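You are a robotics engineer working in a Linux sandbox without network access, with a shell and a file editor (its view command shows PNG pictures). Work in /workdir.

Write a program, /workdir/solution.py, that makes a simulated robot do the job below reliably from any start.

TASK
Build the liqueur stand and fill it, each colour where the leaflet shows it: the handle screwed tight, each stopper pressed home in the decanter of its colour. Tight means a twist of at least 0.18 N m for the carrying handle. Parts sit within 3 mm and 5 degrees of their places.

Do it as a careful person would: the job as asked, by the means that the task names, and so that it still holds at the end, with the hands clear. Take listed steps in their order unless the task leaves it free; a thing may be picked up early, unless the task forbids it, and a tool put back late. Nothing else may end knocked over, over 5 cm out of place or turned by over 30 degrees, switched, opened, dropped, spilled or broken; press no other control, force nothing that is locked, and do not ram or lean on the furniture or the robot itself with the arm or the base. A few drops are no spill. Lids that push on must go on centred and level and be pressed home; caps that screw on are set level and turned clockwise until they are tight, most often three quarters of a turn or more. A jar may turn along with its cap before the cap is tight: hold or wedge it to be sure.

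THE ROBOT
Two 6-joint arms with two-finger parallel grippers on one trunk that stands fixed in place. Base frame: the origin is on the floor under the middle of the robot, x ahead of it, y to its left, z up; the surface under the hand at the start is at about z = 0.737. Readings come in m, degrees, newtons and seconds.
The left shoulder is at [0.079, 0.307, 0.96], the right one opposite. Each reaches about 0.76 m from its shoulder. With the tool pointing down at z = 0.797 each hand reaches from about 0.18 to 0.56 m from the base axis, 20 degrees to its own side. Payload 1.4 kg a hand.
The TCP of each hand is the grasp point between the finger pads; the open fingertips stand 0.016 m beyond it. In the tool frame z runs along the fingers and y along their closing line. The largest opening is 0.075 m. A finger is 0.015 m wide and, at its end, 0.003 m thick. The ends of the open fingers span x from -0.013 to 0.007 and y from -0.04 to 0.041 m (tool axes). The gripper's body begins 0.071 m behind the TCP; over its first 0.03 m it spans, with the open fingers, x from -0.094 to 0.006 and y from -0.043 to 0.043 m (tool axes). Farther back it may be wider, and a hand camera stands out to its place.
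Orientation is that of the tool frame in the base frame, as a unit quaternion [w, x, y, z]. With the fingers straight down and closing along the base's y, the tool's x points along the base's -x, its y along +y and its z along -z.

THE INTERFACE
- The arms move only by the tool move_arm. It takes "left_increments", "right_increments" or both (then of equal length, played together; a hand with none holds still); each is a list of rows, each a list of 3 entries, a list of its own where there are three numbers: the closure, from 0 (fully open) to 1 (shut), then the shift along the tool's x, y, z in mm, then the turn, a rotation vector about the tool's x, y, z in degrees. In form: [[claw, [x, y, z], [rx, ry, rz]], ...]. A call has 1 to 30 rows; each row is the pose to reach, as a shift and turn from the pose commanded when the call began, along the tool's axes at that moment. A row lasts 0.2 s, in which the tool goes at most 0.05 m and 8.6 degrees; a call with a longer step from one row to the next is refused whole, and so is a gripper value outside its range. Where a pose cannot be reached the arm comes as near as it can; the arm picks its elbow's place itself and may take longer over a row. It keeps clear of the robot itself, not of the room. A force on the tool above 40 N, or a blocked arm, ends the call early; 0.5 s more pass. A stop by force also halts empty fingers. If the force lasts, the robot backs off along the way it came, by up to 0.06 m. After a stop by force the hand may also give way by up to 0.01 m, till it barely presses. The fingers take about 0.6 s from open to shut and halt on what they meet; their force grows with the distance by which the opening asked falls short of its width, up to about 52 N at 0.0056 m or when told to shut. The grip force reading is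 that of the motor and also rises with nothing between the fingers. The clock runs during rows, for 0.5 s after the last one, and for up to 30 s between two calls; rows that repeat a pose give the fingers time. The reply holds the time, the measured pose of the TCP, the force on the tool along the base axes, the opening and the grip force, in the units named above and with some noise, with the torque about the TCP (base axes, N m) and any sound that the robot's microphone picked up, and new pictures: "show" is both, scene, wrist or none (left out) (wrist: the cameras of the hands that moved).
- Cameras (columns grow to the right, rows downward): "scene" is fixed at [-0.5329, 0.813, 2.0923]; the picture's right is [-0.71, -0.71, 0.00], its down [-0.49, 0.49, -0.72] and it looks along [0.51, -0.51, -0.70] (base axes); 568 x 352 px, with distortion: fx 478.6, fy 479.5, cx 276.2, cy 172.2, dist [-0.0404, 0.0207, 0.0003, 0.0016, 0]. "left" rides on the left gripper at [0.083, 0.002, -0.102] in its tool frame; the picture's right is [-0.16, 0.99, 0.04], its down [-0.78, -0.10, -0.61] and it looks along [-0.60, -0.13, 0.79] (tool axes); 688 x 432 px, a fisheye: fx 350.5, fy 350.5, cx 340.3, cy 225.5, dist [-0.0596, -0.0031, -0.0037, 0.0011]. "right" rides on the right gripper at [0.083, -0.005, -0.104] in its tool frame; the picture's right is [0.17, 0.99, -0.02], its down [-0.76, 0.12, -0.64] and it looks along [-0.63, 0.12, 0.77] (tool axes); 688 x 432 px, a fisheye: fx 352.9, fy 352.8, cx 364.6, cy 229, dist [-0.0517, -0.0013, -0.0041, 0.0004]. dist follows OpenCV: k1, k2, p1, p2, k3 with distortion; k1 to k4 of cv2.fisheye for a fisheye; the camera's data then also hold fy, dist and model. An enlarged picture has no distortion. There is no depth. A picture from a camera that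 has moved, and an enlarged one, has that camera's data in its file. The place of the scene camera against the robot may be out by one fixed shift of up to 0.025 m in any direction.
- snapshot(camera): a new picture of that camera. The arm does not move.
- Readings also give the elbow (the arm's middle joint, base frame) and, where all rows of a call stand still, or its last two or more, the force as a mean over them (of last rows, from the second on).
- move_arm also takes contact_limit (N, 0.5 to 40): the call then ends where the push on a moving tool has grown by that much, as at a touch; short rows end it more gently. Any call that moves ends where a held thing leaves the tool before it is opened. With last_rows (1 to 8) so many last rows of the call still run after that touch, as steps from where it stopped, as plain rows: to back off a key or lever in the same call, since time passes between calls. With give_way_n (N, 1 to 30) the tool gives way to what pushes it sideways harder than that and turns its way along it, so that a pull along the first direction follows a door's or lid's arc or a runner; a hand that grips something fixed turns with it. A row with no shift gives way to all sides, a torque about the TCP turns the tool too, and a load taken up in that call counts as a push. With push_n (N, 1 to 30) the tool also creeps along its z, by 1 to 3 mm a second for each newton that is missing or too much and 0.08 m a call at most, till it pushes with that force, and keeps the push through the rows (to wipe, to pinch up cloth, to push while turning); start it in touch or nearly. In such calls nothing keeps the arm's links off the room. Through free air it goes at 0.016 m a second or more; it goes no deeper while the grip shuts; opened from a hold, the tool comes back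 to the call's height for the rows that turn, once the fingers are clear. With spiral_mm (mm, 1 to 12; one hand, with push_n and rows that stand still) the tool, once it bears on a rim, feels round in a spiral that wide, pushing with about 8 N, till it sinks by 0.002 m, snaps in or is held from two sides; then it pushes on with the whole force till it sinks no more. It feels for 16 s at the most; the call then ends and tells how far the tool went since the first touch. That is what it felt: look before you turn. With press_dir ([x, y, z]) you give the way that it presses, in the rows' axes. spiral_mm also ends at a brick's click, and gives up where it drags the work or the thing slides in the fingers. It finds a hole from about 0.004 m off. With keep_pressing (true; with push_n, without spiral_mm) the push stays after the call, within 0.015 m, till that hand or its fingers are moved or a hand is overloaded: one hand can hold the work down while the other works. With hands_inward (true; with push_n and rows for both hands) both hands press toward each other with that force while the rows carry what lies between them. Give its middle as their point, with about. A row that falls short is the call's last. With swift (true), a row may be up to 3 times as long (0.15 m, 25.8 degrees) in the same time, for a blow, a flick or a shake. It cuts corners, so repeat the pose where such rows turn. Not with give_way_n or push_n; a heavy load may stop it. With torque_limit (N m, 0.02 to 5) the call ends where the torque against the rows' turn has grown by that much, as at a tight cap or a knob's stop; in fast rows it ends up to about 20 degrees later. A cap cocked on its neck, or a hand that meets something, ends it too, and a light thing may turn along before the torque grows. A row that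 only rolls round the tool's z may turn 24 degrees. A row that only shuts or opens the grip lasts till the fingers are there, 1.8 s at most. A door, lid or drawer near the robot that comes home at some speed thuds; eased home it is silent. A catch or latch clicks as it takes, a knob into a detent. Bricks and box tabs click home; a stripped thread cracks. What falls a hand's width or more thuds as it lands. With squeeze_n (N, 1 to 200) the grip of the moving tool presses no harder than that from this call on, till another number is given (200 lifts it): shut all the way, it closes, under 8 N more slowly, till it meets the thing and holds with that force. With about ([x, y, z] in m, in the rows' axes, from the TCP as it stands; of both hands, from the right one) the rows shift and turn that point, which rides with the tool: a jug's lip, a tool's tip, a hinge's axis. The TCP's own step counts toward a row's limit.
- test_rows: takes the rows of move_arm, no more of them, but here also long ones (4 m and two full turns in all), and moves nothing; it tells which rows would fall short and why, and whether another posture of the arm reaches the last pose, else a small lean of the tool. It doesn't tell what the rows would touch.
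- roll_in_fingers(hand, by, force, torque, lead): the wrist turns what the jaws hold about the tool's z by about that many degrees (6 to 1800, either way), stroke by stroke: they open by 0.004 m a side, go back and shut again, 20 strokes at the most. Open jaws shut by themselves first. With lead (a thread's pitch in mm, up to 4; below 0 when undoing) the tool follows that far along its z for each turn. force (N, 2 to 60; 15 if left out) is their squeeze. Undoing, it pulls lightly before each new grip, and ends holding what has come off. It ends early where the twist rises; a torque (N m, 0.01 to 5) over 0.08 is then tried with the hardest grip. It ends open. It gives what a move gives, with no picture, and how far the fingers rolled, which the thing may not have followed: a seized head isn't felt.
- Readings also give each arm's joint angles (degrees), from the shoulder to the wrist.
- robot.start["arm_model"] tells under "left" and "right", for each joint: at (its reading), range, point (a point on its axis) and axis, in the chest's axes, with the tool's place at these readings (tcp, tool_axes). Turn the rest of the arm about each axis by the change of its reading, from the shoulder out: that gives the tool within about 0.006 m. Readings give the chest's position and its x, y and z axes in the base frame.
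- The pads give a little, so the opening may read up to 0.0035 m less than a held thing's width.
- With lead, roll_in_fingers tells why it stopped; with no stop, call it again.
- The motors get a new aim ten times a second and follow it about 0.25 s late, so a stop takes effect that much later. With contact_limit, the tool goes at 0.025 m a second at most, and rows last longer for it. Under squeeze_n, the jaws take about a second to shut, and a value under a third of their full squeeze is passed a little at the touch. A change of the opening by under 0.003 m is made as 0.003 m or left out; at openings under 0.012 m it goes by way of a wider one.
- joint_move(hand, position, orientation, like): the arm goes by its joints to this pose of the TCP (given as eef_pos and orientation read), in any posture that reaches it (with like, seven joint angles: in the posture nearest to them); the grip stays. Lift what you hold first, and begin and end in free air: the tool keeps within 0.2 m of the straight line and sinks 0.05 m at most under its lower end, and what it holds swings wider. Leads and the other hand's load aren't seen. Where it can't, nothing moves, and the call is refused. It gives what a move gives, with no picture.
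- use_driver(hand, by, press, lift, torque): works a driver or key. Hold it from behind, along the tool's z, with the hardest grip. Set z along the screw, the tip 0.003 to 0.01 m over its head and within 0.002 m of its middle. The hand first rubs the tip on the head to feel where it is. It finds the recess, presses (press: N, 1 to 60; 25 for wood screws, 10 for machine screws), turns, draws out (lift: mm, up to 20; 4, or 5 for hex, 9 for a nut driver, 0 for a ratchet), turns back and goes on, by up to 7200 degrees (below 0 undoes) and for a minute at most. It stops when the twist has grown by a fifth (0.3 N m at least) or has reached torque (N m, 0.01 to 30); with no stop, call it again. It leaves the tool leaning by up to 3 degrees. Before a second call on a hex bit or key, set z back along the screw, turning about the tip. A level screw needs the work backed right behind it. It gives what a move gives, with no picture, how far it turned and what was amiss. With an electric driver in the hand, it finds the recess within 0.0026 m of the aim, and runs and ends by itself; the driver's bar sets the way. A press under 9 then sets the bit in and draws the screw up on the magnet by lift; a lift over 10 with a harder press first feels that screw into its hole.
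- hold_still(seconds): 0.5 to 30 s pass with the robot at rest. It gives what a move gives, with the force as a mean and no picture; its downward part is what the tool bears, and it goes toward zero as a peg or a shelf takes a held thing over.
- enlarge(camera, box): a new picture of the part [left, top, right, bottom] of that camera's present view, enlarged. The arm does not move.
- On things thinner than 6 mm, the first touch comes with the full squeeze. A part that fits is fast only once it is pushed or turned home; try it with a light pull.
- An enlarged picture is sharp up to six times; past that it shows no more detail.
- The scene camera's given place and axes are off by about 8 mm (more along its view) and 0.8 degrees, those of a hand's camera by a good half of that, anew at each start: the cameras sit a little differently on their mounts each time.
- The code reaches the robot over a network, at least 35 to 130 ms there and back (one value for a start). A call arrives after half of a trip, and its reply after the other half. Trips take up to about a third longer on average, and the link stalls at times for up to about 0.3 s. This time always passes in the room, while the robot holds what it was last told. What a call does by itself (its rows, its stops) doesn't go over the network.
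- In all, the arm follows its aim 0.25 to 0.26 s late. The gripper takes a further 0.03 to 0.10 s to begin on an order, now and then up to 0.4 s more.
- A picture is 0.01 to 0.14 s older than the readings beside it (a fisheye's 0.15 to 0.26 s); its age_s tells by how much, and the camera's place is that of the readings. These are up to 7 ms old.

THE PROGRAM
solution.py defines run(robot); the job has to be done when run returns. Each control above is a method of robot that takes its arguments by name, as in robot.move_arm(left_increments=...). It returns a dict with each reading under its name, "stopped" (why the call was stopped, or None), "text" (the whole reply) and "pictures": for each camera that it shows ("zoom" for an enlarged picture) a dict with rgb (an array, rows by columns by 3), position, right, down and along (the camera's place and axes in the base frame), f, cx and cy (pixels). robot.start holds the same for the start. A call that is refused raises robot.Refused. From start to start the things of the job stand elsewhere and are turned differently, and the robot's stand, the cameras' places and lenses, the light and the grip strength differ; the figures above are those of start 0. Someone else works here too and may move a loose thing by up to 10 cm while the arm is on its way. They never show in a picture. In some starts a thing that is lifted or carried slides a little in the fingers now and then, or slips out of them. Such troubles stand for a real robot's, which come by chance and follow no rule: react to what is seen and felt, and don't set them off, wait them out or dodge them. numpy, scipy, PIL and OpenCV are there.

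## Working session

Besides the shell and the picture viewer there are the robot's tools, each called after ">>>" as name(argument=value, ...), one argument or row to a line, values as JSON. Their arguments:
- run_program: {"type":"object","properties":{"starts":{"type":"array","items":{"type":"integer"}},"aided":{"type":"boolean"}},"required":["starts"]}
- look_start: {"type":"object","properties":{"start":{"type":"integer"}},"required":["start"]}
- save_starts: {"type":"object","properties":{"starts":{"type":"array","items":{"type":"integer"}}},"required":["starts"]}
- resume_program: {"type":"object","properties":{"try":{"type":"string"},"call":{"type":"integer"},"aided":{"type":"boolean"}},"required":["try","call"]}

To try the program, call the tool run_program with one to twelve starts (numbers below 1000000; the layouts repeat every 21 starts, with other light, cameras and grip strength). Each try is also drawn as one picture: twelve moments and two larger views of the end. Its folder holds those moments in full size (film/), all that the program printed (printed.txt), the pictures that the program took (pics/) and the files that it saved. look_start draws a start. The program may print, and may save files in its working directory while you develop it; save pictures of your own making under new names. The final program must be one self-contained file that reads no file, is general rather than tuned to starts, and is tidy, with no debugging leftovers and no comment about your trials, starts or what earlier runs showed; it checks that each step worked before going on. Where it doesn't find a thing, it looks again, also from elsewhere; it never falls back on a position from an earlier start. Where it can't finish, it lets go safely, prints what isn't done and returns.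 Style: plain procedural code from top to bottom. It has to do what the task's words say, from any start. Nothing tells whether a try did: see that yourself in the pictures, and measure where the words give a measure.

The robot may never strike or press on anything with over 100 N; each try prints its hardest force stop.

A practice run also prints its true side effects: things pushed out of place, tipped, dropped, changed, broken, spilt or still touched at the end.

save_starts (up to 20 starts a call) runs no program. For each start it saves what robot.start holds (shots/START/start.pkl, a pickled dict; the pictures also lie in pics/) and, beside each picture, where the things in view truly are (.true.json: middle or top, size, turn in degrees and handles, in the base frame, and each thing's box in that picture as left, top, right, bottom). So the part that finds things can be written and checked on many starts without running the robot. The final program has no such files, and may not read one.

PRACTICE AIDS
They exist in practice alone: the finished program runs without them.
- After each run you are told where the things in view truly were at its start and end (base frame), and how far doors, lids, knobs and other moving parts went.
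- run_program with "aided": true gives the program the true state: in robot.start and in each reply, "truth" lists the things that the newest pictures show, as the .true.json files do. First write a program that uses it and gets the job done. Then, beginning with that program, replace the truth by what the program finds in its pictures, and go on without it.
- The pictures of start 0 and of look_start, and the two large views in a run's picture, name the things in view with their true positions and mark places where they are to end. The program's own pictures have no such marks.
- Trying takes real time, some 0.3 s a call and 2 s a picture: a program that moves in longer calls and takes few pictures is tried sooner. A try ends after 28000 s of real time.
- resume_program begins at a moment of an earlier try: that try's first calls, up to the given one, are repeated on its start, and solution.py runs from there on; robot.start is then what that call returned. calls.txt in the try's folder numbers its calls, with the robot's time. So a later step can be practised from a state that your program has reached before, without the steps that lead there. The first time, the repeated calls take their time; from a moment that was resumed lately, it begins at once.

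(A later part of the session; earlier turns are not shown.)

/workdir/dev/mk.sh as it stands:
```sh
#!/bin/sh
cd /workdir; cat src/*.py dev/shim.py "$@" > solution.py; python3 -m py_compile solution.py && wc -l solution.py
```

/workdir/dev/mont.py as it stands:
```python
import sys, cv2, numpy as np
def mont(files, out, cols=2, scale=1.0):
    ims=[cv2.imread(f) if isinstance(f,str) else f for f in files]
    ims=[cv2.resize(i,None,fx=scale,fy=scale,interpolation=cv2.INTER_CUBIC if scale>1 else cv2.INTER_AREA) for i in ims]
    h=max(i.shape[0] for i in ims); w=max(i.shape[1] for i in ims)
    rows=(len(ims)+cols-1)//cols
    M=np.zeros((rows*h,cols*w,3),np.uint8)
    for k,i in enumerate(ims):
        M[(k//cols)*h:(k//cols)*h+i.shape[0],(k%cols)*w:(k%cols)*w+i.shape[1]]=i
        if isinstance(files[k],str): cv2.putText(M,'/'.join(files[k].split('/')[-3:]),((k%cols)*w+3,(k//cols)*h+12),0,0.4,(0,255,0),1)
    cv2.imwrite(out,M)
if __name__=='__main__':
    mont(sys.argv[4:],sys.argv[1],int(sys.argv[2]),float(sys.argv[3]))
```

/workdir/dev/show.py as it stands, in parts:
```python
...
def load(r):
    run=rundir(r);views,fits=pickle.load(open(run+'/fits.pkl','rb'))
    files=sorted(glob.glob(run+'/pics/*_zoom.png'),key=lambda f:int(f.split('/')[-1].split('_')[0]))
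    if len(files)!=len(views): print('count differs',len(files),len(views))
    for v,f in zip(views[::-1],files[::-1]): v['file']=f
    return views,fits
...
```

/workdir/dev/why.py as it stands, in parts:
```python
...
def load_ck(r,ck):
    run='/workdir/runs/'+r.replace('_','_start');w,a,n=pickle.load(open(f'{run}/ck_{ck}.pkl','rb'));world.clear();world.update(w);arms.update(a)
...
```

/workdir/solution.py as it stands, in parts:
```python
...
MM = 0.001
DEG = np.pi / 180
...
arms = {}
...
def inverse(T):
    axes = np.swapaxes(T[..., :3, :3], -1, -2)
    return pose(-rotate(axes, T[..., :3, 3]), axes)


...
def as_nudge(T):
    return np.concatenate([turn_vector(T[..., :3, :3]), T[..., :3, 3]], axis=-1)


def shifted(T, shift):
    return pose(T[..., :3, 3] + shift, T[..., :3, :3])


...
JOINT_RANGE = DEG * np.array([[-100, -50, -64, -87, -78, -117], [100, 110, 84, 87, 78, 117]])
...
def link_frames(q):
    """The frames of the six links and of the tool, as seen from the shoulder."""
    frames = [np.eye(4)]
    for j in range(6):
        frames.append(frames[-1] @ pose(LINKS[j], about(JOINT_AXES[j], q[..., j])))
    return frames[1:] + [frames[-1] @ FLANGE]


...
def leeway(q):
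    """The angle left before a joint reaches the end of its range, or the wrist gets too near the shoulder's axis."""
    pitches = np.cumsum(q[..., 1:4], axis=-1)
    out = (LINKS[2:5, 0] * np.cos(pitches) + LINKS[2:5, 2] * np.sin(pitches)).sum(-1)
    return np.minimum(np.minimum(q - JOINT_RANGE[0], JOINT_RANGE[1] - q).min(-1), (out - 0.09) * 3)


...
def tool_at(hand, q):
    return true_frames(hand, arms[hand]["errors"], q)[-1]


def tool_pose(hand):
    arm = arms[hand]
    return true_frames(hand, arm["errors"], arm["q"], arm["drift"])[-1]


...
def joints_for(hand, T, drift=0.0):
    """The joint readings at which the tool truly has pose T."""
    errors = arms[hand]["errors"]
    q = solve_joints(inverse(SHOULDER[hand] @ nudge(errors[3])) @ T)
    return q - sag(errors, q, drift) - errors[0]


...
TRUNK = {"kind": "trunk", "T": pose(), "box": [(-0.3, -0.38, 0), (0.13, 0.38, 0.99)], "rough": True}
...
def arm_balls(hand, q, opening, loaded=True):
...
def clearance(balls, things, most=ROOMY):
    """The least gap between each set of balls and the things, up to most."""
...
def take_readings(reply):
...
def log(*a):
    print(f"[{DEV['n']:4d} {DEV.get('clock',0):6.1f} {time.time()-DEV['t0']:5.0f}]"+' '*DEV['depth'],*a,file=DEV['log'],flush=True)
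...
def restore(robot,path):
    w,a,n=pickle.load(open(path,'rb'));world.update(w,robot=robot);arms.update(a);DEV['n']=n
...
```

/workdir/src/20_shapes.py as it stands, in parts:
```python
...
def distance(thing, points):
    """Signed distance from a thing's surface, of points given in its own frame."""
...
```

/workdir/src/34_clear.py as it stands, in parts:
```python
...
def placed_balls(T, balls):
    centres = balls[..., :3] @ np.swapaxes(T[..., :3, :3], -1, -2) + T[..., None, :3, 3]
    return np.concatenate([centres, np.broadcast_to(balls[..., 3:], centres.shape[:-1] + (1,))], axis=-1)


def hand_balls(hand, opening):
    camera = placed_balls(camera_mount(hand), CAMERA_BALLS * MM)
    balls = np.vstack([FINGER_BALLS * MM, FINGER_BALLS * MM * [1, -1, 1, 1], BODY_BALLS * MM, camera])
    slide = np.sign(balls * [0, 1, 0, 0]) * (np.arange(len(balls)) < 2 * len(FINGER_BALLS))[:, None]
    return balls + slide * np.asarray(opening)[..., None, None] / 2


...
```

```bash
cd /workdir; ls runs/027_start166 | head -50 | tr '\n' ' '; grep -n -E "^ *(70[6-9]|71[0-9])\b" runs/027_start166/calls.txt | cut -c1-400; cat src/34_clear.py src/40_move.py src/15_arm.py
```

```text
calls.txt ck_113.pkl ck_137.pkl ck_181.pkl ck_207.pkl ck_231.pkl ck_250.pkl ck_278.pkl ck_304.pkl ck_458.pkl ck_485.pkl ck_509.pkl ck_535.pkl ck_561.pkl ck_586.pkl ck_609.pkl ck_637.pkl ck_662.pkl ck_705.pkl ck_714.pkl ck_724.pkl ck_732.pkl ck_742.pkl ck_752.pkl ck_760.pkl ck_768.pkl ck_776.pkl ck_786.pkl ck_796.pkl ck_804.pkl ck_813.pkl ck_90.pkl film film.png fits.pkl log.txt pics printed.txt solution.py truth.pkl 706:706 1092.6 s move_arm
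707:707 1095.8 s move_arm
708:708 1095.9 s enlarge
709:709 1097.1 s enlarge
710:710 1098.9 s move_arm
711:711 1099.9 s move_arm
712:712 1100.7 s move_arm
713:713 1101.5 s move_arm
714:714 1103.3 s move_arm
715:715 1104.9 s move_arm
716:716 1105.0 s enlarge
717:717 1106.8 s enlarge
718:718 1108.5 s move_arm
719:719 1109.7 s move_arm
# ---------------------------------------------------------------- keeping clear of things
# The arm is a set of balls: x, y, z and radius, in mm.

FINGER_BALLS = np.array([(x, r, z, r) for z, r, far, count in (
    (13.5, 1.5, -6, 4), (10, 1.8, -10, 4), (5, 2.2, -15, 4), (-1, 2.6, -21, 4), (-8, 3.3, -28, 4),
    (-16, 4.3, -36, 4), (-26, 6.2, -46, 4), (-37, 8.5, -58, 4), (-49, 11, -84, 5))
    for x in np.linspace(far + r, 7 - r, count)])
BODY_BALLS = np.array(
    [(x, y, -73, 22) for x in (-79, -56, -33, -10) for y in (-29, 0, 29)]
    + [(-44, 0, z, 35) for z in (-105, -130, -155, -180)] + [(-84, 0, -100, 20)]
    + [(x, 0, -125, 16) for x in (0, 20, 40, 60)])
CAMERA_BALLS = np.array([(x, 0, -18, 16) for x in (-5, 5)])
LINK_BALLS = {1: [(0, 0, z, 48) for z in (190, 264)], 2: [(x, 0, 60, 43) for x in (50, 100, 150, 200, 245)],
              3: [(35, 0, 35, 38), (74, 0, 50, 40), (74, 0, 85, 40)]}
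TRUNK = {"kind": "trunk", "T": pose(), "box": [(-0.3, -0.38, 0), (0.13, 0.38, 0.99)], "rough": True}
ROOMY = 0.04


def placed_balls(T, balls):
    centres = balls[..., :3] @ np.swapaxes(T[..., :3, :3], -1, -2) + T[..., None, :3, 3]
    return np.concatenate([centres, np.broadcast_to(balls[..., 3:], centres.shape[:-1] + (1,))], axis=-1)


def hand_balls(hand, opening):
    camera = placed_balls(camera_mount(hand), CAMERA_BALLS * MM)
    balls = np.vstack([FINGER_BALLS * MM, FINGER_BALLS * MM * [1, -1, 1, 1], BODY_BALLS * MM, camera])
    slide = np.sign(balls * [0, 1, 0, 0]) * (np.arange(len(balls)) < 2 * len(FINGER_BALLS))[:, None]
    return balls + slide * np.asarray(opening)[..., None, None] / 2


def thing_balls(kind):
    if kind in SLAB:
        a, b, c = sized(SLAB[kind])
        return np.array([(x, y, c / 2, c / 2) for x in np.linspace(-a, a, 11) for y in np.linspace(-b, b, 8)])
    profile = sized(PROFILE[kind])
    profile = np.vstack([profile, (profile[1:] + profile[:-1])[np.diff(profile[:, 0]) > 0.02] / 2])
    return np.array([(r * np.cos(a), r * np.sin(a), z, 0) for z, r in profile for a in np.arange(8) * np.pi / 4])


def arm_balls(hand, q, opening, loaded=True):
    frames = true_frames(hand, arms[hand]["errors"], q)
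    parts = [placed_balls(frames[-1], hand_balls(hand, opening))]
    parts += [placed_balls(frames[j], np.array(balls) * MM) for j, balls in LINK_BALLS.items()]
    held = arms[hand]["held"]
    if loaded and held:
        parts.append(placed_balls(frames[-1] @ held["in hand"], thing_balls(held["kind"])))
    return np.concatenate(parts, axis=-2)


def obstacles(*without):
    return [TRUNK] + [t for t in world["things"] if t["T"] is not None and not any(t is w for w in without)]


def clearance(balls, things, most=ROOMY):
    """The least gap between each set of balls and the things, up to most."""
    flat = balls.reshape(-1, 4)
    gaps = np.full(len(flat), most)
    lows, highs = (np.ascontiguousarray(flat[:, :3].T + way * (flat[:, 3] + most)) for way in (-1, 1))
    for thing in things:
        corners = corners_of(thing)
        near = np.flatnonzero(((lows < corners.max(0)[:, None]) & (highs > corners.min(0)[:, None])).all(0))
        if len(near):
            gaps[near] = np.minimum(gaps[near], distance(thing, to_local(thing["T"], flat[near, :3])) - flat[near, 3])
    return gaps.reshape(balls.shape[:-1]).min(-1)


def over_table(balls):
    return (balls[..., 2] - balls[..., 3]).min(-1) - world["table"]


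def room_around(hand, q):
    """The gap between the arm with its load and everything else, for postures q."""
    arm, other = arms[hand], OTHER[hand]
    balls = arm_balls(hand, q, max(arm["width"], arm["opening"]))
    gap = np.minimum(clearance(balls, obstacles(arm["held"])), over_table(balls))
    theirs = arm_balls(other, arms[other]["q"], WIDEST, loaded=False)
    theirs = theirs[(theirs[:, 3] > 0.025) | (np.arange(len(theirs)) % 6 == 0)]
    apart = cdist(balls[..., :3].reshape(-1, 3), theirs[:, :3]) - theirs[:, 3]
    return np.minimum(gap, (apart.min(1).reshape(balls.shape[:-1]) - balls[..., 3]).min(-1) - 0.04)


def effort(step):
    """About how many metres the hand's farthest part goes in a change of posture."""
    return length(step * [0.6, 0.45, 0.35, 0.28, 0.22, 0.14])


def tightness(hand, a, b):
    """The least gap on the way from posture a to b, and how far the hand goes close to things."""
    count = int(effort(b - a) / 0.012) + 2
    gaps = room_around(hand, np.linspace(a, b, count))
    return gaps.min(), 0.012 * ((1 - gaps / ROOMY) ** 2).sum()


def route(hand, goal):
    """Postures that lead clear of everything to the goal, or None."""
    start, chance = arms[hand]["q"], world["chance"]
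    ends = np.array([start, goal])
    needed = min(0.014, room_around(hand, ends).min() - 2 * MM)
    tools = tool_at(hand, ends)
    inward = unit((SHOULDER[hand][:3, 3] - tools[:, :3, 3]) * [1, 1, 0])
    nodes = np.vstack([ends] + [joints_for(hand, shifted(tools, UP * up + inward * back - tools[:, :3, 2] * out))
                                for up, back, out in ((0.04, 0, 0), (0.09, 0.01, 0), (0.15, 0.04, 0),
                                                      (0.06, 0.06, 0), (0.02, 0, 0.06), (0.17, 0.13, 0))])
    nodes = nodes[(leeway(nodes) > -6 * DEG * (nodes[:, 2] < JOINT_RANGE[0, 2])) | (np.arange(len(nodes)) < 2)]
    tested = {}
    for _ in range(4):
        costs = effort(nodes[:, None] - nodes) + 0.06
        for _ in range(60):
            for pair, cost in tested.items():
                costs[pair] = costs[pair[::-1]] = cost
            total, before = dijkstra(costs, indices=0, return_predecessors=True)
            if total[1] > 100:
                break
            path = [1]
            while path[0]:
                path.insert(0, before[path[0]])
            fresh = [pair for pair in zip(path, path[1:]) if pair not in tested]
            if not fresh:
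                return nodes[path[1:]]
            for pair in fresh:
                least, close = tightness(hand, *nodes[list(pair)])
                tested[pair] = costs[pair] + 6 * close if least > needed else 1e3
        extra = ends[chance.integers(2, size=300)] + chance.normal(size=(300, 6)) * chance.uniform(0.1, 0.6, (300, 1))
        extra = extra[leeway(extra) > 0]
        nodes = np.vstack([nodes, extra[room_around(hand, extra) > 0.03][:14]])
    return None


# ---------------------------------------------------------------- moving and looking

def read_pose(reply, hand):
    w, x, y, z = reply[hand + "_orientation"]
    return pose(reply[hand + "_eef_pos"], Rotation.from_quat([x, y, z, w]).as_matrix())


def picture_pose(picture):
    return pose(picture["position"], turn(turn_vector(np.column_stack([picture[k] for k in ("right", "down", "along")]))))


def take_readings(reply):
    world["snaps"] = world.get("snaps", 0) + ("snap" in reply.get("text", ""))
    for hand, arm in arms.items():
        arm["read"] = read_pose(reply, hand)
        q = solve_joints(inverse(SHOULDER[hand]) @ arm["read"])
        arm["drift"] = np.clip(arm["drift"] + (q - arm["q"]) / (0.1 * DEG), -1, 1)
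        arm.update(q=q, width=reply[hand + "_gripper_width"], force=np.array(reply[hand + "_wrist_force"]),
                   torque=np.array(reply[hand + "_torque"]))
        if arm["held"]:
            arm["held"]["T"] = tool_pose(hand) @ arm["held"]["in hand"]


def wake_up(robot):
    world.clear()
    world.update(robot=robot, scale=1.0, table=TABLE_HEIGHT, things=[], sightings=[], views=[], templates={},
                 chance=np.random.default_rng(0))
    for hand in SIDE:
        lens = robot.start["pictures"][hand]
        arms[hand] = {"errors": USUAL_ERRORS, "lens": lens, "mount": inverse(read_pose(robot.start, hand)) @ picture_pose(lens),
                      "q": np.zeros(6), "drift": np.zeros(6), "opening": WIDEST, "held": None}
    take_readings(robot.start)
    for arm in arms.values():
        arm["aim"] = arm["q"]


def play(hand, postures, openings=None, **options):
    """Run through postures, a row each. Returns why the arm was stopped, or None."""
    arm, robot = arms[hand], world["robot"]
    openings = np.broadcast_to(arm["opening"] if openings is None else openings, len(postures))
    for first in range(0, len(postures), 30):
        aims, widths = np.array(postures[first:first + 30]), openings[first:first + 30]
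        steps = as_nudge(inverse(link_frames(arm["aim"])[-1]) @ link_frames(aims)[-1])
        rows = [[float(np.clip(1 - width / WIDEST, 0, 1)), (step[3:] / MM).tolist(), (step[:3] / DEG).tolist()]
                for step, width in zip(steps, widths)]
        reply = robot.move_arm(**{hand + "_increments": rows}, **options)
        take_readings(reply)
        arm.update(aim=arm["q"] if reply["stopped"] else aims[-1], opening=float(widths[-1]))
        if reply["stopped"]:
            return reply["stopped"]
    return None


def paced(postures, pace):
    """Pick rows from a finely divided way, so that the tool starts and ends gently."""
    tools = link_frames(postures)[-1]
    steps = as_nudge(inverse(tools[:-1]) @ tools[1:])
    rows = np.append(0, np.cumsum(np.maximum(length(steps[:, 3:]) / 0.046, length(steps[:, :3]) / (8 * DEG)) + 1e-9))
    count = int(rows[-1] / pace + 2.3)
    speed = np.minimum(np.minimum(np.arange(count) + 1, count - np.arange(count)) / 2.2, 1)
    marks = np.cumsum(speed) / speed.sum() * rows[-1]
    return np.column_stack([np.interp(np.append(marks, rows[-1]), rows, joint) for joint in postures.T])


def travel(hand, goal):
    """Take the arm round all things to a posture. Tells whether it got there."""
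    for _ in range(2):
        postures = route(hand, goal)
        if postures is None:
            return False
        trim(hand)
        if not any(play(hand, paced(np.linspace(arms[hand]["aim"], q, 60), 1.0)) for q in postures):
            return True
        if arms[hand]["held"] and not still_holds(hand):
            return False
    return False


def glide(hand, T, pace=0.4, **options):
    """Move the tool straight to pose T. Returns why it was stopped, or None."""
    postures = joints_for(hand, between(tool_at(hand, arms[hand]["aim"]), T, np.linspace(0, 1, 30)), arms[hand]["drift"])
    return play(hand, paced(postures, pace), **options)


def trim(hand):
    """In free air: allow from now on for what the arm hangs off its aim. The first millimetres are mere friction."""
    arm = arms[hand]
    off = length((tool_pose(hand) - tool_at(hand, arm["aim"]))[:3, 3])
    arm["aim"] = arm["aim"] + (arm["q"] - arm["aim"]) * np.interp(off, [1.5 * MM, 6 * MM], [0.2, 0.8])


def settle(hand, T, tolerance=1.5 * MM):
    """Glide to T, a few times if the tool comes to rest off it. False if it is blocked."""
    for _ in range(3):
        trim(hand)
        if glide(hand, T):
            return False
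        off = length((tool_pose(hand) - T)[:3, 3])
        if off < tolerance:
            break
    return off < 6 * MM


def set_fingers(hand, opening, rows=1, **options):
    arm = arms[hand]
    return play(hand, [arm["aim"]] * rows, np.linspace(arm["width"], opening, rows + 1)[1:], **options)


def still_holds(hand):
    return arms[hand]["width"] > 3 * MM


def look(hand, points, margin=0.01, widest=1.0):
    """An enlarged picture of the surroundings of some points, or None if they are out of view."""
    arm, lens = arms[hand], arms[hand]["lens"]
    around = np.reshape(points, (-1, 1, 3)) + margin * np.vstack([np.eye(3), -np.eye(3)])
    local = to_local(tool_pose(hand) @ camera_mount(hand), around.reshape(-1, 3))
    angle = np.minimum(np.arctan2(length(local[:, :2]), local[:, 2]), widest)
    radius = lens["f"] * angle * np.polyval([*lens["dist"][::-1], 1], angle ** 2)
    pixels = unit(local[:, :2]) * radius[:, None] + [lens["cx"], lens["cy"]]
    middle, half = (pixels.max(0) + pixels.min(0)) / 2, np.maximum(np.ptp(pixels, axis=0) / 2, 55)
    box = np.clip([middle - half, middle + half], 0, lens["rgb"].shape[1::-1]).astype(int)
    if np.ptp(box, axis=0).min() < 30:
        return None
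    picture = world["robot"].enlarge(camera=hand, box=box.ravel().tolist())["pictures"]["zoom"]
    q = solve_joints(inverse(SHOULDER[hand]) @ picture_pose(picture) @ inverse(arm["mount"]))
    return place_view({"rgb": picture["rgb"], "f": picture["f"], "centre": np.array([picture["cx"], picture["cy"]]),
                       "hand": hand, "q": q, "drift": arm["drift"], "width": arm["width"], "cache": {}})


def place_view(view):
    """Work out where camera and fingers were for a picture, by what is now known of the arm."""
    tool = true_frames(view["hand"], arms[view["hand"]]["errors"], view["q"], view["drift"])[-1]
    view.update(T=tool @ camera_mount(view["hand"]), fingers=[{"kind": "fingers", "T": tool, "opening": view["width"]}])
    return view


def look_at(hand, thing, margin=0.01, widest=1.0):
    return look(hand, corners_of(thing), margin, widest)


def viewpoints(hand, point, radius, count=50000):
    """Random postures whose camera shows a ball round the point beside the fingers; and the cameras' places."""
    q = world["chance"].uniform(JOINT_RANGE[0] + 5 * DEG, JOINT_RANGE[1] - 5 * DEG, (count, 6))
    x, y, _ = to_local(SHOULDER[hand], point)
    q[:, 0] = np.arctan2(y, x) + q[:, 0] * 0.5
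    q[:, 1] = world["chance"].uniform(0, 115 * DEG, count) - q[:, 2] - q[:, 3]
    q = q[leeway(q) > 5 * DEG]
    tool = tool_at(hand, q)
    eye = camera_mount(hand)[:3, 3]
    sight = rotate(np.swapaxes(tool[:, :3, :3], 1, 2), point - tool[:, :3, 3]) - eye
    size = np.arctan2(radius, length(sight))
    shows = ((np.abs(np.arctan2(-sight[:, 0], sight[:, 2]) - 17 * DEG) < np.maximum(14 * DEG - size, 4 * DEG))
             & (np.abs(np.arcsin(unit(sight)[:, 1])) < np.maximum(34 * DEG - size, 10 * DEG)))
    q, tool = q[shows], tool[shows]
    free = room_around(hand, q) > 0.025
    return q[free], tool[free, :3, 3] + tool[free, :3, :3] @ eye


def park(hand):
    """Fold the arm away on its own side."""
    goal = DEG * np.array([38 * SIDE[hand], -22, 8, 72, 0, 0])
    return effort(goal - arms[hand]["q"]) < 0.05 or travel(hand, goal)


# ---------------------------------------------------------------- kinematics of the arms
# Joints: shoulder yaw, shoulder pitch, elbow, wrist pitch, wrist yaw, roll.

LINKS = np.array([[0, 0, 0], [0.02, 0, 0], [0, 0, 0.264], [0.245, 0, 0.06], [0.074, 0, 0], [0, 0, 0]])
JOINT_AXES = (2, 1, 1, 1, 2, 0)
JOINT_RANGE = DEG * np.array([[-100, -50, -64, -87, -78, -117], [100, 110, 84, 87, 78, 117]])
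LINK_WEIGHTS = [(0, (0, 0, 0)), (14, (0, 0, 0.13)), (10, (0.12, 0, 0.03)),
                (4.4, (0.04, 0, 0)), (4, (0.02, 0, 0)), (6, (0.08, 0, 0))]
FLANGE = pose((0.1663, 0, -0.044), about(1, np.pi / 2))
SHOULDER = {hand: pose((0.06, 0.3 * side, 0.96)) for hand, side in SIDE.items()}
JOINT_STIFFNESS = np.array([290, 290, 290, 13, 13, 13])
TIP = 0.016
WIDEST = 0.075

# How an arm differs from its readings. Rows: the joints' zeros, their sag per N m, their play,
# the shoulder's pose and the camera's pose.
USUAL_ERRORS = np.array([[0] * 6, DEG * np.array([0, 0.03, 0.03, 0.3, 0.3, 0]),
                         DEG * np.array([0.1, 0, 0, 0.12, 0.12, 0.03]), [0, -0.012, 0, 0, 0, 0], [0] * 6])
ERROR_SPREAD = np.array([DEG * np.array([1.2, 1.2, 1.2, 3, 2, 2]), DEG * np.array([0, 0.04, 0.05, 0.2, 0.2, 0]),
                         DEG * np.array([0.04, 0, 0, 0.05, 0.05, 0.03]),
                         [0.004, 0.006, 0, 0.0015, 0.0015, 0.002], [0.006] * 3 + [0.004, 0.003, 0.006]])


def link_frames(q):
    """The frames of the six links and of the tool, as seen from the shoulder."""
    frames = [np.eye(4)]
    for j in range(6):
        frames.append(frames[-1] @ pose(LINKS[j], about(JOINT_AXES[j], q[..., j])))
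    return frames[1:] + [frames[-1] @ FLANGE]


def solve_joints(T):
    """Joint angles for tool poses as seen from the shoulder; out of reach, the elbow is straight."""
    wrist = T @ inverse(FLANGE)
    x, y, z = np.moveaxis(wrist[..., :3, 3], -1, 0)
    yaw = np.arctan2(y, x)
    axes = about(2, -yaw) @ wrist[..., :3, :3]
    pitch = np.arctan2(-axes[..., 2, 0], axes[..., 0, 0])
    out, up = np.hypot(x, y) - LINKS[1, 0] - LINKS[4, 0] * np.cos(pitch), z + LINKS[4, 0] * np.sin(pitch)
    upper, fore = length(LINKS[2:4])
    bend = np.arccos(np.clip((out ** 2 + up ** 2 - upper ** 2 - fore ** 2) / (2 * upper * fore), -1, 1))
    shoulder = np.arctan2(out, up) - np.arctan2(fore * np.sin(bend), upper + fore * np.cos(bend))
    elbow = bend - np.arctan2(LINKS[3, 0], LINKS[3, 2])
    return np.stack([yaw, shoulder, elbow, pitch - shoulder - elbow, np.arcsin(np.clip(axes[..., 1, 0], -1, 1)),
                     np.arctan2(-axes[..., 1, 2], axes[..., 1, 1])], axis=-1)


def leeway(q):
    """The angle left before a joint reaches the end of its range, or the wrist gets too near the shoulder's axis."""
    pitches = np.cumsum(q[..., 1:4], axis=-1)
    out = (LINKS[2:5, 0] * np.cos(pitches) + LINKS[2:5, 2] * np.sin(pitches)).sum(-1)
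    return np.minimum(np.minimum(q - JOINT_RANGE[0], JOINT_RANGE[1] - q).min(-1), (out - 0.09) * 3)


def sag(errors, q, drift):
    """How far the links hang from their motors; unloaded joints trail their last motion."""
    frames = link_frames(q)
    load, moment, weight = np.zeros(q.shape), 0, 0
    for j in range(5, 0, -1):
        origin, axis = frames[j][..., :3, 3], frames[j][..., :3, JOINT_AXES[j]]
        moment = moment + LINK_WEIGHTS[j][0] * (origin + rotate(frames[j][..., :3, :3], LINK_WEIGHTS[j][1]))
        weight += LINK_WEIGHTS[j][0]
        lever = moment - weight * origin
        load[..., j] = lever[..., 0] * axis[..., 1] - lever[..., 1] * axis[..., 0]
    loaded = np.tanh(load / 0.1)
    return errors[..., 1, :] * load + errors[..., 2, :] * (loaded - drift * (1 - np.abs(loaded)))


def true_frames(hand, errors, q, drift=0.0):
    q = q + errors[..., 0, :]
    root = SHOULDER[hand] @ nudge(errors[..., 3, :])
    return [root @ frame for frame in link_frames(q + sag(errors, q, drift))]


def tool_at(hand, q):
    return true_frames(hand, arms[hand]["errors"], q)[-1]


def tool_pose(hand):
    arm = arms[hand]
    return true_frames(hand, arm["errors"], arm["q"], arm["drift"])[-1]


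def camera_mount(hand):
    return arms[hand]["mount"] @ nudge(arms[hand]["errors"][4])


def joints_for(hand, T, drift=0.0):
    """The joint readings at which the tool truly has pose T."""
    errors = arms[hand]["errors"]
    q = solve_joints(inverse(SHOULDER[hand] @ nudge(errors[3])) @ T)
    return q - sag(errors, q, drift) - errors[0]


def pushing_down(q, force):
    """The posture to aim at so that the tool, held up in posture q, pushes straight down with that force."""
    frames = link_frames(q)
    moments = [np.cross(frames[-1][..., :3, 3] - frame[..., :3, 3], -UP * force) * frame[..., :3, axis]
               for frame, axis in zip(frames, JOINT_AXES)]
    return q + np.stack(moments, axis=-2).sum(-1) / JOINT_STIFFNESS
```

```bash
cd /workdir/dev; cp ../solution.py /workdir/dev/sol_027.py; cat x8.py; cat > x9.py <<'EOF'
def main(robot):
    restore(robot,'/workdir/runs/027_start166/ck_714.pkl');take_readings(robot.start)
    h='right';A=arms[h];out=[]
    rng=np.random.default_rng(1)
    T0=tool_pose(h)
    def test(qs):
        steps = as_nudge(inverse(link_frames(A["aim"])[-1]) @ link_frames(np.array(qs))[-1])
        rows=[[0.5,(s[3:]/MM).tolist(),(s[:3]/DEG).tolist()] for s in steps]
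        return robot.test_rows(right_increments=rows)
    r=test([joints_for(h,shifted(T0,[0,0,-0.06]))]);log(r['text']);log({k:v for k,v in r.items() if k!='text'}.keys())
    n=0
    while n<260:
        q=rng.uniform(JOINT_RANGE[0]+3*DEG,JOINT_RANGE[1]-3*DEG);q[0]=rng.uniform(-20,90)*DEG
        if leeway(q)<2*DEG: continue
        T=tool_at(h,q)
        if T[2,2]>-0.2 or not 0.75<T[2,3]<1.05: continue
        g=clearance(arm_balls(h,q,0.04),[TRUNK],0.2)
        if not -0.03<g<0.08: continue
        try: r=test([q])
        except robot.Refused as e: log('refused',e);continue
        out.append((q,r['text']));n+=1
        log(round(g*1000),np.degrees(q).round(),T[:3,3]*1000,r['text'].replace('\n',' / ')[:200])
    pickle.dump(out,open('self.pkl','wb'))
EOF
./mk.sh dev/x9.py
```

```text
def main(robot):
    restore(robot,'/workdir/runs/016_start13/ck_722.pkl');take_readings(robot.start)
    h='right';arms[h]['opening']=0.03
    for tilt,roll in [(55,0),(80,0),(70,35),(70,-35),(75,90)]:
        p=np.array([.62,-.4,world['table']]);x,y,_=to_local(SHOULDER[h],p)
        T=pose(p,about(2,np.arctan2(y,x))@about(1,np.pi-tilt*DEG)@about(2,roll*DEG))
        T=shifted(T,-UP*over_table(placed_balls(T,hand_balls(h,.03))))
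        if travel(h,joints_for(h,shifted(T,UP*.02))):
            settle(h,shifted(T,UP*.01),2*MM)
            for z in range(0,50,4):
                if glide(h,shifted(T,-UP*z*MM),.1) or tool_pose(h)[2,3]-T[2,3]+z*MM>5*MM: break
            N=tool_pose(h);C=N@camera_mount(h);B=placed_balls(N,hand_balls(h,.03))
            print(tilt,roll,z,'lens height',round((C[2,3]-world['table'])*1000,1),'down in cam',-C[2,:3],'ball',round(over_table(B[-1:])*1000,1),'rest',round(over_table(B[:-1])*1000,1),arms[h]['force'])
            rise(h)
2394 solution.py
```

>>> resume_program(
  try="027_start166",
  call=714,
)

```text
start 166: the program ran to its end; ended at 1131 s after 261 calls; force stops 0; side effects: none; picture: runs/028_start166/film.png
truly, at the start (base frame, m): liqueur stand base middle [0.553, -0.093, 0.778], turned -8.0 degrees; brass pillar middle [0.351, -0.016, 0.768], turned -63.0 degrees; brass pillar middle [0.411, 0.056, 0.752], turned -95.0 degrees; brass pillar middle [0.403, 0.336, 0.768], turned 172.0 degrees; brass pillar middle [0.405, 0.201, 0.768], turned 0.0 degrees; gallery plate middle [0.558, 0.16, 0.768], turned -66.0 degrees; opaline glass middle [0.728, -0.414, 0.773], turned 80.0 degrees; opaline glass middle [0.643, -0.432, 0.773], turned -72.0 degrees; opaline glass middle [0.538, -0.254, 0.773], turned -57.0 degrees; opaline glass middle [0.499, -0.408, 0.773], turned 21.0 degrees; opaline glass middle [0.389, -0.186, 0.773], turned -160.0 degrees; opaline glass middle [0.542, -0.517, 0.773], turned -88.0 degrees; opaline decanter middle [0.681, -0.282, 0.805], turned -100.0 degrees; opaline decanter middle [0.409, -0.315, 0.805], turned -34.0 degrees; carrying handle middle [0.566, -0.321, 0.76], turned 30.0 degrees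; stopper middle [0.294, 0.19, 0.757], turned 12.0 degrees
truly, at the end (base frame, m): liqueur stand base middle [0.55, -0.095, 0.778], turned -9.0 degrees; brass pillar middle [0.644, -0.182, 0.78], turned -50.0 degrees; brass pillar middle [0.434, -0.147, 0.78], turned 110.0 degrees; brass pillar middle [0.457, -0.008, 0.78], turned -91.0 degrees; brass pillar middle [0.667, -0.042, 0.78], turned -27.0 degrees; gallery plate middle [0.55, -0.094, 0.798], turned -10.0 degrees; opaline glass middle [0.502, -0.026, 0.796], turned 102.0 degrees; opaline glass middle [0.619, -0.046, 0.796], turned -102.0 degrees; opaline glass middle [0.561, -0.037, 0.796], turned -169.0 degrees; opaline glass middle [0.541, -0.151, 0.796], turned -151.0 degrees; opaline glass middle [0.6, -0.162, 0.796], turned -102.0 degrees; opaline glass middle [0.482, -0.141, 0.796], turned -97.0 degrees; opaline decanter middle [0.495, -0.085, 0.829], turned -108.0 degrees; opaline decanter middle [0.607, -0.103, 0.829], turned 84.0 degrees; carrying handle middle [0.55, -0.095, 0.862], turned -72.0 degrees; stopper middle [0.294, 0.19, 0.757], turned 12.0 degrees
```

```bash
cd /workdir; head -20 runs/028_start166/log.txt | cut -c1-300; python3 - <<'EOF'
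import pickle,re,collections
o=pickle.load(open('runs/028_start166/self.pkl','rb'))
c=collections.Counter(re.sub(r'[-\d.]+','#',t)[:200] for q,t in o)
for k,v in c.most_common(10): print(v,k)
EOF
cat dev/lib.py dev/why.py | head -60
```

```text
[ 715    0.0  1172] every row is in reach
[ 715    0.0  1172] dict_keys(['stopped', 'every row is in reach', 'pictures'])
[ 716    0.0  1172] 79 [ 73.  34. -40.  78. -15. -47.] [ 255.95  108.46 1035.6 ] every row is in reach
[ 717    0.0  1173] 75 [-13.  24.  65. -31. -72.  74.] [ 288.38 -498.25  808.3 ] right hand would fall short: row 1 (row 1: the arm would meet the robot's body; short by 0.406 m and 73.0 degrees; another posture of the arm reaches the last pose)
[ 718    0.0  1173] 51 [ 71.  -5.  21.  51. -35. -49.] [ 271.64  -57.21 1027.76] every row is in reach
[ 719    0.0  1173] -24 [  2. -27.  54.  56. -48.  29.] [ 195.11 -404.87  939.4 ] right hand would fall short: row 1 (row 1: the arm would meet the robot's body; short by 0.055 m and 6.0 degrees; no clear posture reaches the last pose from here; it does with the tool turned by [-3.
[ 720    0.0  1173] 56 [ 66.  29.  13.  -4.   6. -65.] [303.48 192.03 899.5 ] every row is in reach
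[ 721    0.0  1173] 41 [ -5.  40.  63. -51. -59. -24.] [ 300.08 -471.71  778.02] right hand would fall short: row 1 (row 1: the arm would meet the robot's body; short by 0.178 m and 20.0 degrees; another posture of the arm reaches the last pose)
[ 722    0.0  1173] 30 [ 81.  41. -42.  36.   8. -18.] [ 141.59  305.69 1038.46] every row is in reach
[ 723    0.0  1173] 35 [ 23.  38.  70. -84. -51.  50.] [ 407.96 -264.39  802.06] every row is in reach
[ 724    0.0  1173] 62 [ 47.  45.  10. -14.  28. -39.] [398.11 138.94 799.02] every row is in reach
[ 725    0.0  1174] 20 [ 70. -16.  29.  54.  65. -77.] [  20.37   -4.39 1043.69] every row is in reach
[ 726    0.0  1174] -20 [ 89. -24.  61. -11. -34. -36.] [176.59   4.57 982.16] every row is in reach
[ 727    0.0  1174] 76 [ 17.  62. -35.  55.  45. -38.] [500.03 -56.36 813.22] every row is in reach
[ 728    0.0  1174] 49 [ 30. -11.  53.  24.  45. -23.] [214.16 -90.31 895.87] every row is in reach
[ 729    0.0  1174] 51 [ 35.  82. -60.  -5.  13.  88.] [615.22 199.59 878.18] every row is in reach
[ 730    0.0  1174] 42 [ 51.  10.  40.  59. -52. -68.] [ 312.82 -231.91  942.22] every row is in reach
[ 731    0.0  1174] 66 [ 10.  29.  35.  74. -40. -22.] [ 222.16 -391.47  902.77] every row is in reach
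[ 732    0.0  1174] 56 [ 53.  46. -31.  49.  -5.  88.] [369.73 170.04 911.63] every row is in reach
[ 733    0.0  1175] 43 [ 55.  52.   8.  -9. -53. -99.] [474.68  19.32 837.75] right hand would fall short: row 1 (row 1: the arm can't take that pose from this posture; short by 0.191 m and 103.0 degrees; another posture of the arm reaches the last pose)
213 every row is in reach
12 right hand would fall short: row # (row #: the arm would meet the robot's body; short by # m and # degrees; no clear posture reaches the last pose from here)
11 right hand would fall short: row # (row #: joint # at its end (# is at the shoulder); short by # m and # degrees; another posture of the arm reaches the last pose)
10 right hand would fall short: row # (row #: the arm would meet the robot's body; short by # m and # degrees; no clear posture reaches the last pose from here; it does with the tool turned by [#, #, #] 
9 right hand would fall short: row # (row #: the arm would meet the robot's body; short by # m and # degrees; another posture of the arm reaches the last pose)
3 right hand would fall short: row # (row #: the arm can't take that pose from this posture; short by # m and # degrees; another posture of the arm reaches the last pose)
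2 right hand would fall short: row # (row #: the arm would meet the other arm; short by # m and # degrees; no clear posture reaches the last pose from here)
import glob, pickle, time, sys, json
for _f in sorted(glob.glob('/workdir/src/*.py')): exec(compile(open(_f).read(),_f,'exec'))
from mont import mont
np.set_printoptions(precision=3,suppress=True,linewidth=200)
if 'TIP' not in globals(): TIP=.016
def draw(view,things,im=None,col=(0,255,0),spacing=7):
    if im is None: im=view['rgb'][...,::-1].copy()
    for t in things:
        if t['T'] is None or t.get('rough'): continue
        X=inverse(view['T'])@t['T'];P,D=seen_outline(view,t,X,spacing)
        for u in project(view,to_world(X,P)): cv2.circle(im,(int(round(u[0]*8)),int(round(u[1]*8))),7,col,-1,cv2.LINE_AA,3)
    return im
# why.py run ck kind colour : why can a thing not be picked?
from lib import *
def load_ck(r,ck):
    run='/workdir/runs/'+r.replace('_','_start');w,a,n=pickle.load(open(f'{run}/ck_{ck}.pkl','rb'));world.clear();world.update(w);arms.update(a)
def why(thing,T,rise=HOVER):
    G=grips_of(thing['kind'],True)
    for hand in SIDE:
        tools=(T@spins_of(thing['kind'])@G['T'][:,None]).reshape(-1,4,4);op=np.repeat(G['opening'],len(tools)//len(G['T']))
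        low=over_table(placed_balls(tools,hand_balls(hand,op)));q=joints_for(hand,tools);lw=leeway(q);lw2=leeway(joints_for(hand,shifted(tools,UP*rise)))
        a=low>.0005;b=a&(lw>DEG);c=b&(lw2>0)
        print(hand,'table ok',a.sum(),'reach',b.sum(),'best leeway',np.degrees(lw[a].max()).round(1) if a.any() else None,'rise',c.sum(),np.degrees(np.minimum(lw,lw2)[a].max()).round(1),end=' ')
        if c.any():
            B=arm_balls(hand,q[c],op[c],False);ok=np.ones(c.sum(),bool)
            for t in obstacles(thing)+[dict(thing,T=T,self=1)]:
                g=np.min([clearance(B+[0,0,u,0],[t],.014) for u in np.linspace(0,rise,3)],0)*(5 if 'self' in t else 1)
                if (g<MM).any(): print(f"[{t['kind']}{'*' if 'self' in t else ''} {(g<MM).sum()}]",end=' ')
                ok&=g>MM
            print('free',ok.sum(),end='')
        print(' cost',rate_grips(hand,thing,T,G,rise)[0].min())
if __name__=='__main__':
    load_ck(*sys.argv[1:3])
    for t in known(sys.argv[3]):
        print(t['kind'],t['colour'],middle_of(t),t['T'][:3,2]);why(t,t['T'])
```

```bash
cd /workdir/dev; cat > t1.py <<'EOF'
from why import *
load_ck('027_166',714)
o=pickle.load(open('/workdir/runs/028_start166/self.pkl','rb'))
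h='right'
bad=[q for q,t in o if "robot's body" in t and 'no clear' in t]; good=[q for q,t in o if 'every row' in t]
import matplotlib; matplotlib.use('Agg')
EOF
python3 -c "import matplotlib" 2>&1 | tail -1
cat > t1.py <<'EOF'
from why import *
load_ck('027_166',714)
o=pickle.load(open('/workdir/runs/028_start166/self.pkl','rb'))
h='right'
bad=[(q,t) for q,t in o if "robot's body" in t and 'no clear' in t]; good=[q for q,t in o if 'every row' in t]
def info(q):
    B=placed_balls(tool_at(h,q),hand_balls(h,.04));i=np.argmin(distance(TRUNK,B[:,:3])-B[:,3])
    return f"g {(distance(TRUNK,B[:,:3])-B[:,3]).min()*1000:5.0f} ball {i} at {(B[i]*1000).round()} cam {(B[-1,:3]*1000).round()} q {np.degrees(q).round()}"
for q,t in bad: print('BAD',info(q),t[t.find('short by'):][:40])
G=sorted(good,key=lambda q:float(info(q).split()[1]))
for q in G[:30]: print('ok ',info(q))
T=tool_pose(h)
for z in (.059,.08): print('case',info(joints_for(h,shifted(T,[0,0,-z]))))
print(tool_pose('left')[:3,3])
EOF
python3 t1.py
```

```text
ModuleNotFoundError: No module named 'matplotlib'
BAD g   -24 ball 96 at [ 101. -306.  982.   16.] cam [ 101. -306.  982.] q [  2. -27.  54.  56. -48.  29.] short by 0.055 m and 6.0 degrees; no cle
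BAD g   -24 ball 95 at [ 122. -193.  937.   16.] cam [ 125. -185.  940.] q [18. 12. 56. 30. 25. 41.] short by 0.007 m and 1.0 degrees; no cle
BAD g   -30 ball 40 at [ 102. -204.  843.    2.] cam [ 183. -219.  969.] q [-10.  35.  54.  55.  28.  48.] short by 0.162 m and 42.0 degrees; no cl
BAD g    -1 ball 37 at [ 130. -197.  772.    2.] cam [ 211. -206.  907.] q [-11.  45.  53.  37.  31.  63.] short by 0.11 m and 31.0 degrees; no cle
BAD g     1 ball 85 at [ 153. -348.  846.   22.] cam [ 188. -404.  937.] q [ 12.  21.  70.  19. -35. -58.] short by 0.146 m and 23.0 degrees; no cl
BAD g   -12 ball 95 at [ 134. -131.  878.   16.] cam [ 137. -123.  873.] q [31. 42. 39. 49. -1. 66.] short by 0.101 m and 18.0 degrees; no cl
BAD g    -5 ball 76 at [ 147. -365.  783.   22.] cam [ 197. -480.  906.] q [-17.  33.  67.   7. -43. -87.] short by 0.239 m and 34.0 degrees; no cl
BAD g   -27 ball 95 at [ 119. -178.  828.   16.] cam [ 125. -171.  828.] q [ 26.   2.  72.  11. -26.  76.] short by 0.109 m and 14.0 degrees; no cl
BAD g     5 ball 89 at [170.  17. 796.  35.] cam [ 227. -107.  854.] q [ 69.  57.  29. -11. -71. -45.] short by 0.049 m and 22.0 degrees; no cl
BAD g    14 ball 11 at [ 140. -393.  767.    2.] cam [ 140. -424.  912.] q [-17.  30.  52.  32. -21. -30.] short by 0.136 m and 13.0 degrees; no cl
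BAD g   -30 ball 89 at [135. -63. 977.  35.] cam [ 170. -101.  837.] q [ 70.   8.  63. -41. -42.  10.] short by 0.042 m and 11.0 degrees; no cl
BAD g   -13 ball 74 at [139. 218. 826.  22.] cam [301. 224. 886.] q [  77.   57.  -18.   35.   -2. -111.] short by 0.035 m and 67.0 degrees; no cl
BAD g    11 ball 96 at [ 157. -323.  966.   16.] cam [ 157. -323.  966.] q [ 21.  38.  56.  44. -63.  -2.] short by 0.079 m and 14.0 degrees; no cl
BAD g    -3 ball 76 at [149. -94. 921.  22.] cam [ 231. -215.  824.] q [ 41.  -5.  73. -10.  42. -49.] short by 0.041 m and 13.0 degrees; no cl
BAD g   -15 ball 95 at [ 131. -304.  970.   16.] cam [ 132. -300.  979.] q [-16.  11.  47.  63.  60. -17.] short by 0.021 m and 3.0 degrees; no cle
BAD g   -25 ball 40 at [ 106. -242.  833.    2.] cam [ 142. -353.  930.] q [ -3.  42.  43.  70.  34. -38.] short by 0.151 m and 27.0 degrees; no cl
BAD g    -7 ball 3 at [ 124. -278.  841.    2.] cam [ 196. -407.  886.] q [ -2.  24.  45.  68.  21. -78.] short by 0.15 m and 25.0 degrees; no cle
BAD g    -4 ball 94 at [  80. -281. 1002.   16.] cam [  65. -309. 1003.] q [ 49. -17.  58.  73. -58.  37.] short by 0.083 m and 10.0 degrees; no cl
BAD g    -2 ball 3 at [ 129. -151.  854.    2.] cam [ 179. -296.  841.] q [ 14.  20.  49.  58.  57. -76.] short by 0.027 m and 6.0 degrees; no cle
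BAD g   -18 ball 40 at [ 113. -130.  782.    2.] cam [176. -20. 866.] q [ 40.  38.  35.  58.  14. 110.] short by 0.114 m and 34.0 degrees; no cl
BAD g    26 ball 95 at [ 172. -288.  839.   16.] cam [ 174. -285.  830.] q [ 11.  48.  33.  62. -70.  72.] short by 0.102 m and 15.0 degrees; no cl
BAD g   -21 ball 89 at [ 144. -200.  899.   35.] cam [ 183. -287. 1012.] q [ 44.  28.  67.  43. -69. -28.] short by 0.035 m and 8.0 degrees; no cle
ok  g   -29 ball 40 at [  92. -192.  963.    2.] cam [  17. -246. 1083.] q [ 57. -34.  38.  76.   8.  33.]
ok  g   -28 ball 40 at [ 103. -128.  914.    2.] cam [  75. -228. 1024.] q [ 5. -7. 69. 45. 66. 31.]
ok  g   -27 ball 65 at [102.  15. 971.   8.] cam [  55. -113. 1051.] q [61. -3. 46.  8. 67. 62.]
ok  g   -27 ball 89 at [138. -77. 890.  35.] cam [ 258. -116.  968.] q [ 68.  28.  55.   6. -58. -85.]
ok  g   -22 ball 90 at [128. -13. 975.  20.] cam [ 216. -139. 1055.] q [ 80. -10.  60.  -9. -47. -77.]
ok  g   -21 ball 89 at [ 129. -143. 1004.   35.] cam [ 224. -188. 1108.] q [ 61. -15.  63.  33. -71. -90.]
ok  g   -21 ball 75 at [131.  52. 987.  22.] cam [ 266.   42. 1093.] q [  78.    7.   23.   34.  -19. -103.]
ok  g   -20 ball 85 at [112. -40. 992.  22.] cam [ 167. -139.  987.] q [ 89. -24.  61. -11. -34. -36.]
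ok  g   -20 ball 76 at [132.  18. 956.  22.] cam [294.  -1. 890.] q [ 60.   9.  50. -20.  45. -69.]
ok  g   -20 ball 90 at [130. -75. 913.  20.] cam [297. -50. 946.] q [ 69.  26.  29.  69. -22. -99.]
ok  g   -17 ball 40 at [ 114. -219.  927.    2.] cam [  55. -258. 1060.] q [ -6. -28.  53.  76.  32.  15.]
ok  g   -15 ball 96 at [ 131. -126.  877.   16.] cam [ 131. -126.  877.] q [ 59.  -5.  54.  14. -43.  50.]
ok  g   -15 ball 95 at [ 131. -284.  932.   16.] cam [ 134. -275.  929.] q [  8. -24.  60.  34. -32.  30.]
ok  g   -13 ball 95 at [ 133. -171.  984.   16.] cam [ 138. -170.  992.] q [  8.  -5.  81. -33.  57.  90.]
ok  g   -12 ball 76 at [140. 214. 913.  22.] cam [301. 144. 912.] q [ 74.  45. -11.  23.  10. -65.]
ok  g    -9 ball 95 at [ 137. -155.  866.   16.] cam [ 141. -152.  874.] q [ 24.  48.  64. -59.  66.  79.]
ok  g    -7 ball 95 at [  88. -128.  999.   16.] cam [  93. -121. 1003.] q [ 49. -43.  51.  55. -29.  91.]
ok  g    -6 ball 95 at [ 140. -115.  870.   16.] cam [ 144. -109.  877.] q [ 26.  16.  72. -32.  21.  76.]
ok  g    -6 ball 1 at [126. 134. 985.   2.] cam [ 233.   38. 1050.] q [ 73.  26. -21.  63.  23. -43.]
ok  g    -5 ball 96 at [141. -77. 889.  16.] cam [141. -77. 889.] q [ 67.  22.  24.  41. -52.  49.]
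ok  g    -3 ball 40 at [ 129. -117.  962.    2.] cam [ 133. -175. 1102.] q [20. -3. 42. 69. 49. 43.]
ok  g    -2 ball 0 at [129.  99. 935.   2.] cam [282.  57. 912.] q [ 59.  35. -11.  73.  62. -94.]
ok  g     4 ball 96 at [ 150. -270.  901.   16.] cam [ 150. -270.  901.] q [ 31. -36.  71.   9. -36.  13.]
ok  g     4 ball 37 at [ -59. -161.  995.    2.] cam [  19. -227. 1115.] q [ 88. -10.  31.  83.  48.   9.]
ok  g     5 ball 40 at [133.   8. 995.   2.] cam [ 146. -141. 1023.] q [ 56. -14.  30.  39.  45.  -6.]
ok  g     6 ball 95 at [152. -27. 951.  16.] cam [158. -20. 955.] q [42. 20. 46.  2. 33. 90.]
ok  g     6 ball 69 at [147. -31. 993.  11.] cam [ 154.  -26. 1168.] q [52. 18. 14. 82. 68. 63.]
ok  g     8 ball 0 at [137.  23. 996.   2.] cam [ 238. -100. 1012.] q [ 65. -33.  55.   4.  28. -55.]
ok  g     8 ball 95 at [ 154. -224.  894.   16.] cam [ 158. -216.  898.] q [ 2.  8. 60. 14. 16. 39.]
ok  g     9 ball 96 at [ 155. -187.  929.   16.] cam [ 155. -187.  929.] q [31. 19. 42. 33. 34. 17.]
case g    14 ball 96 at [160. 138. 861.  16.] cam [160. 138. 861.] q [ 66.  55. -25.  41. -15.  58.]
case g    14 ball 96 at [160. 138. 840.  16.] cam [160. 138. 840.] q [ 66.  57. -23.  37. -15.  58.]
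[0.234 0.439 1.092]
```

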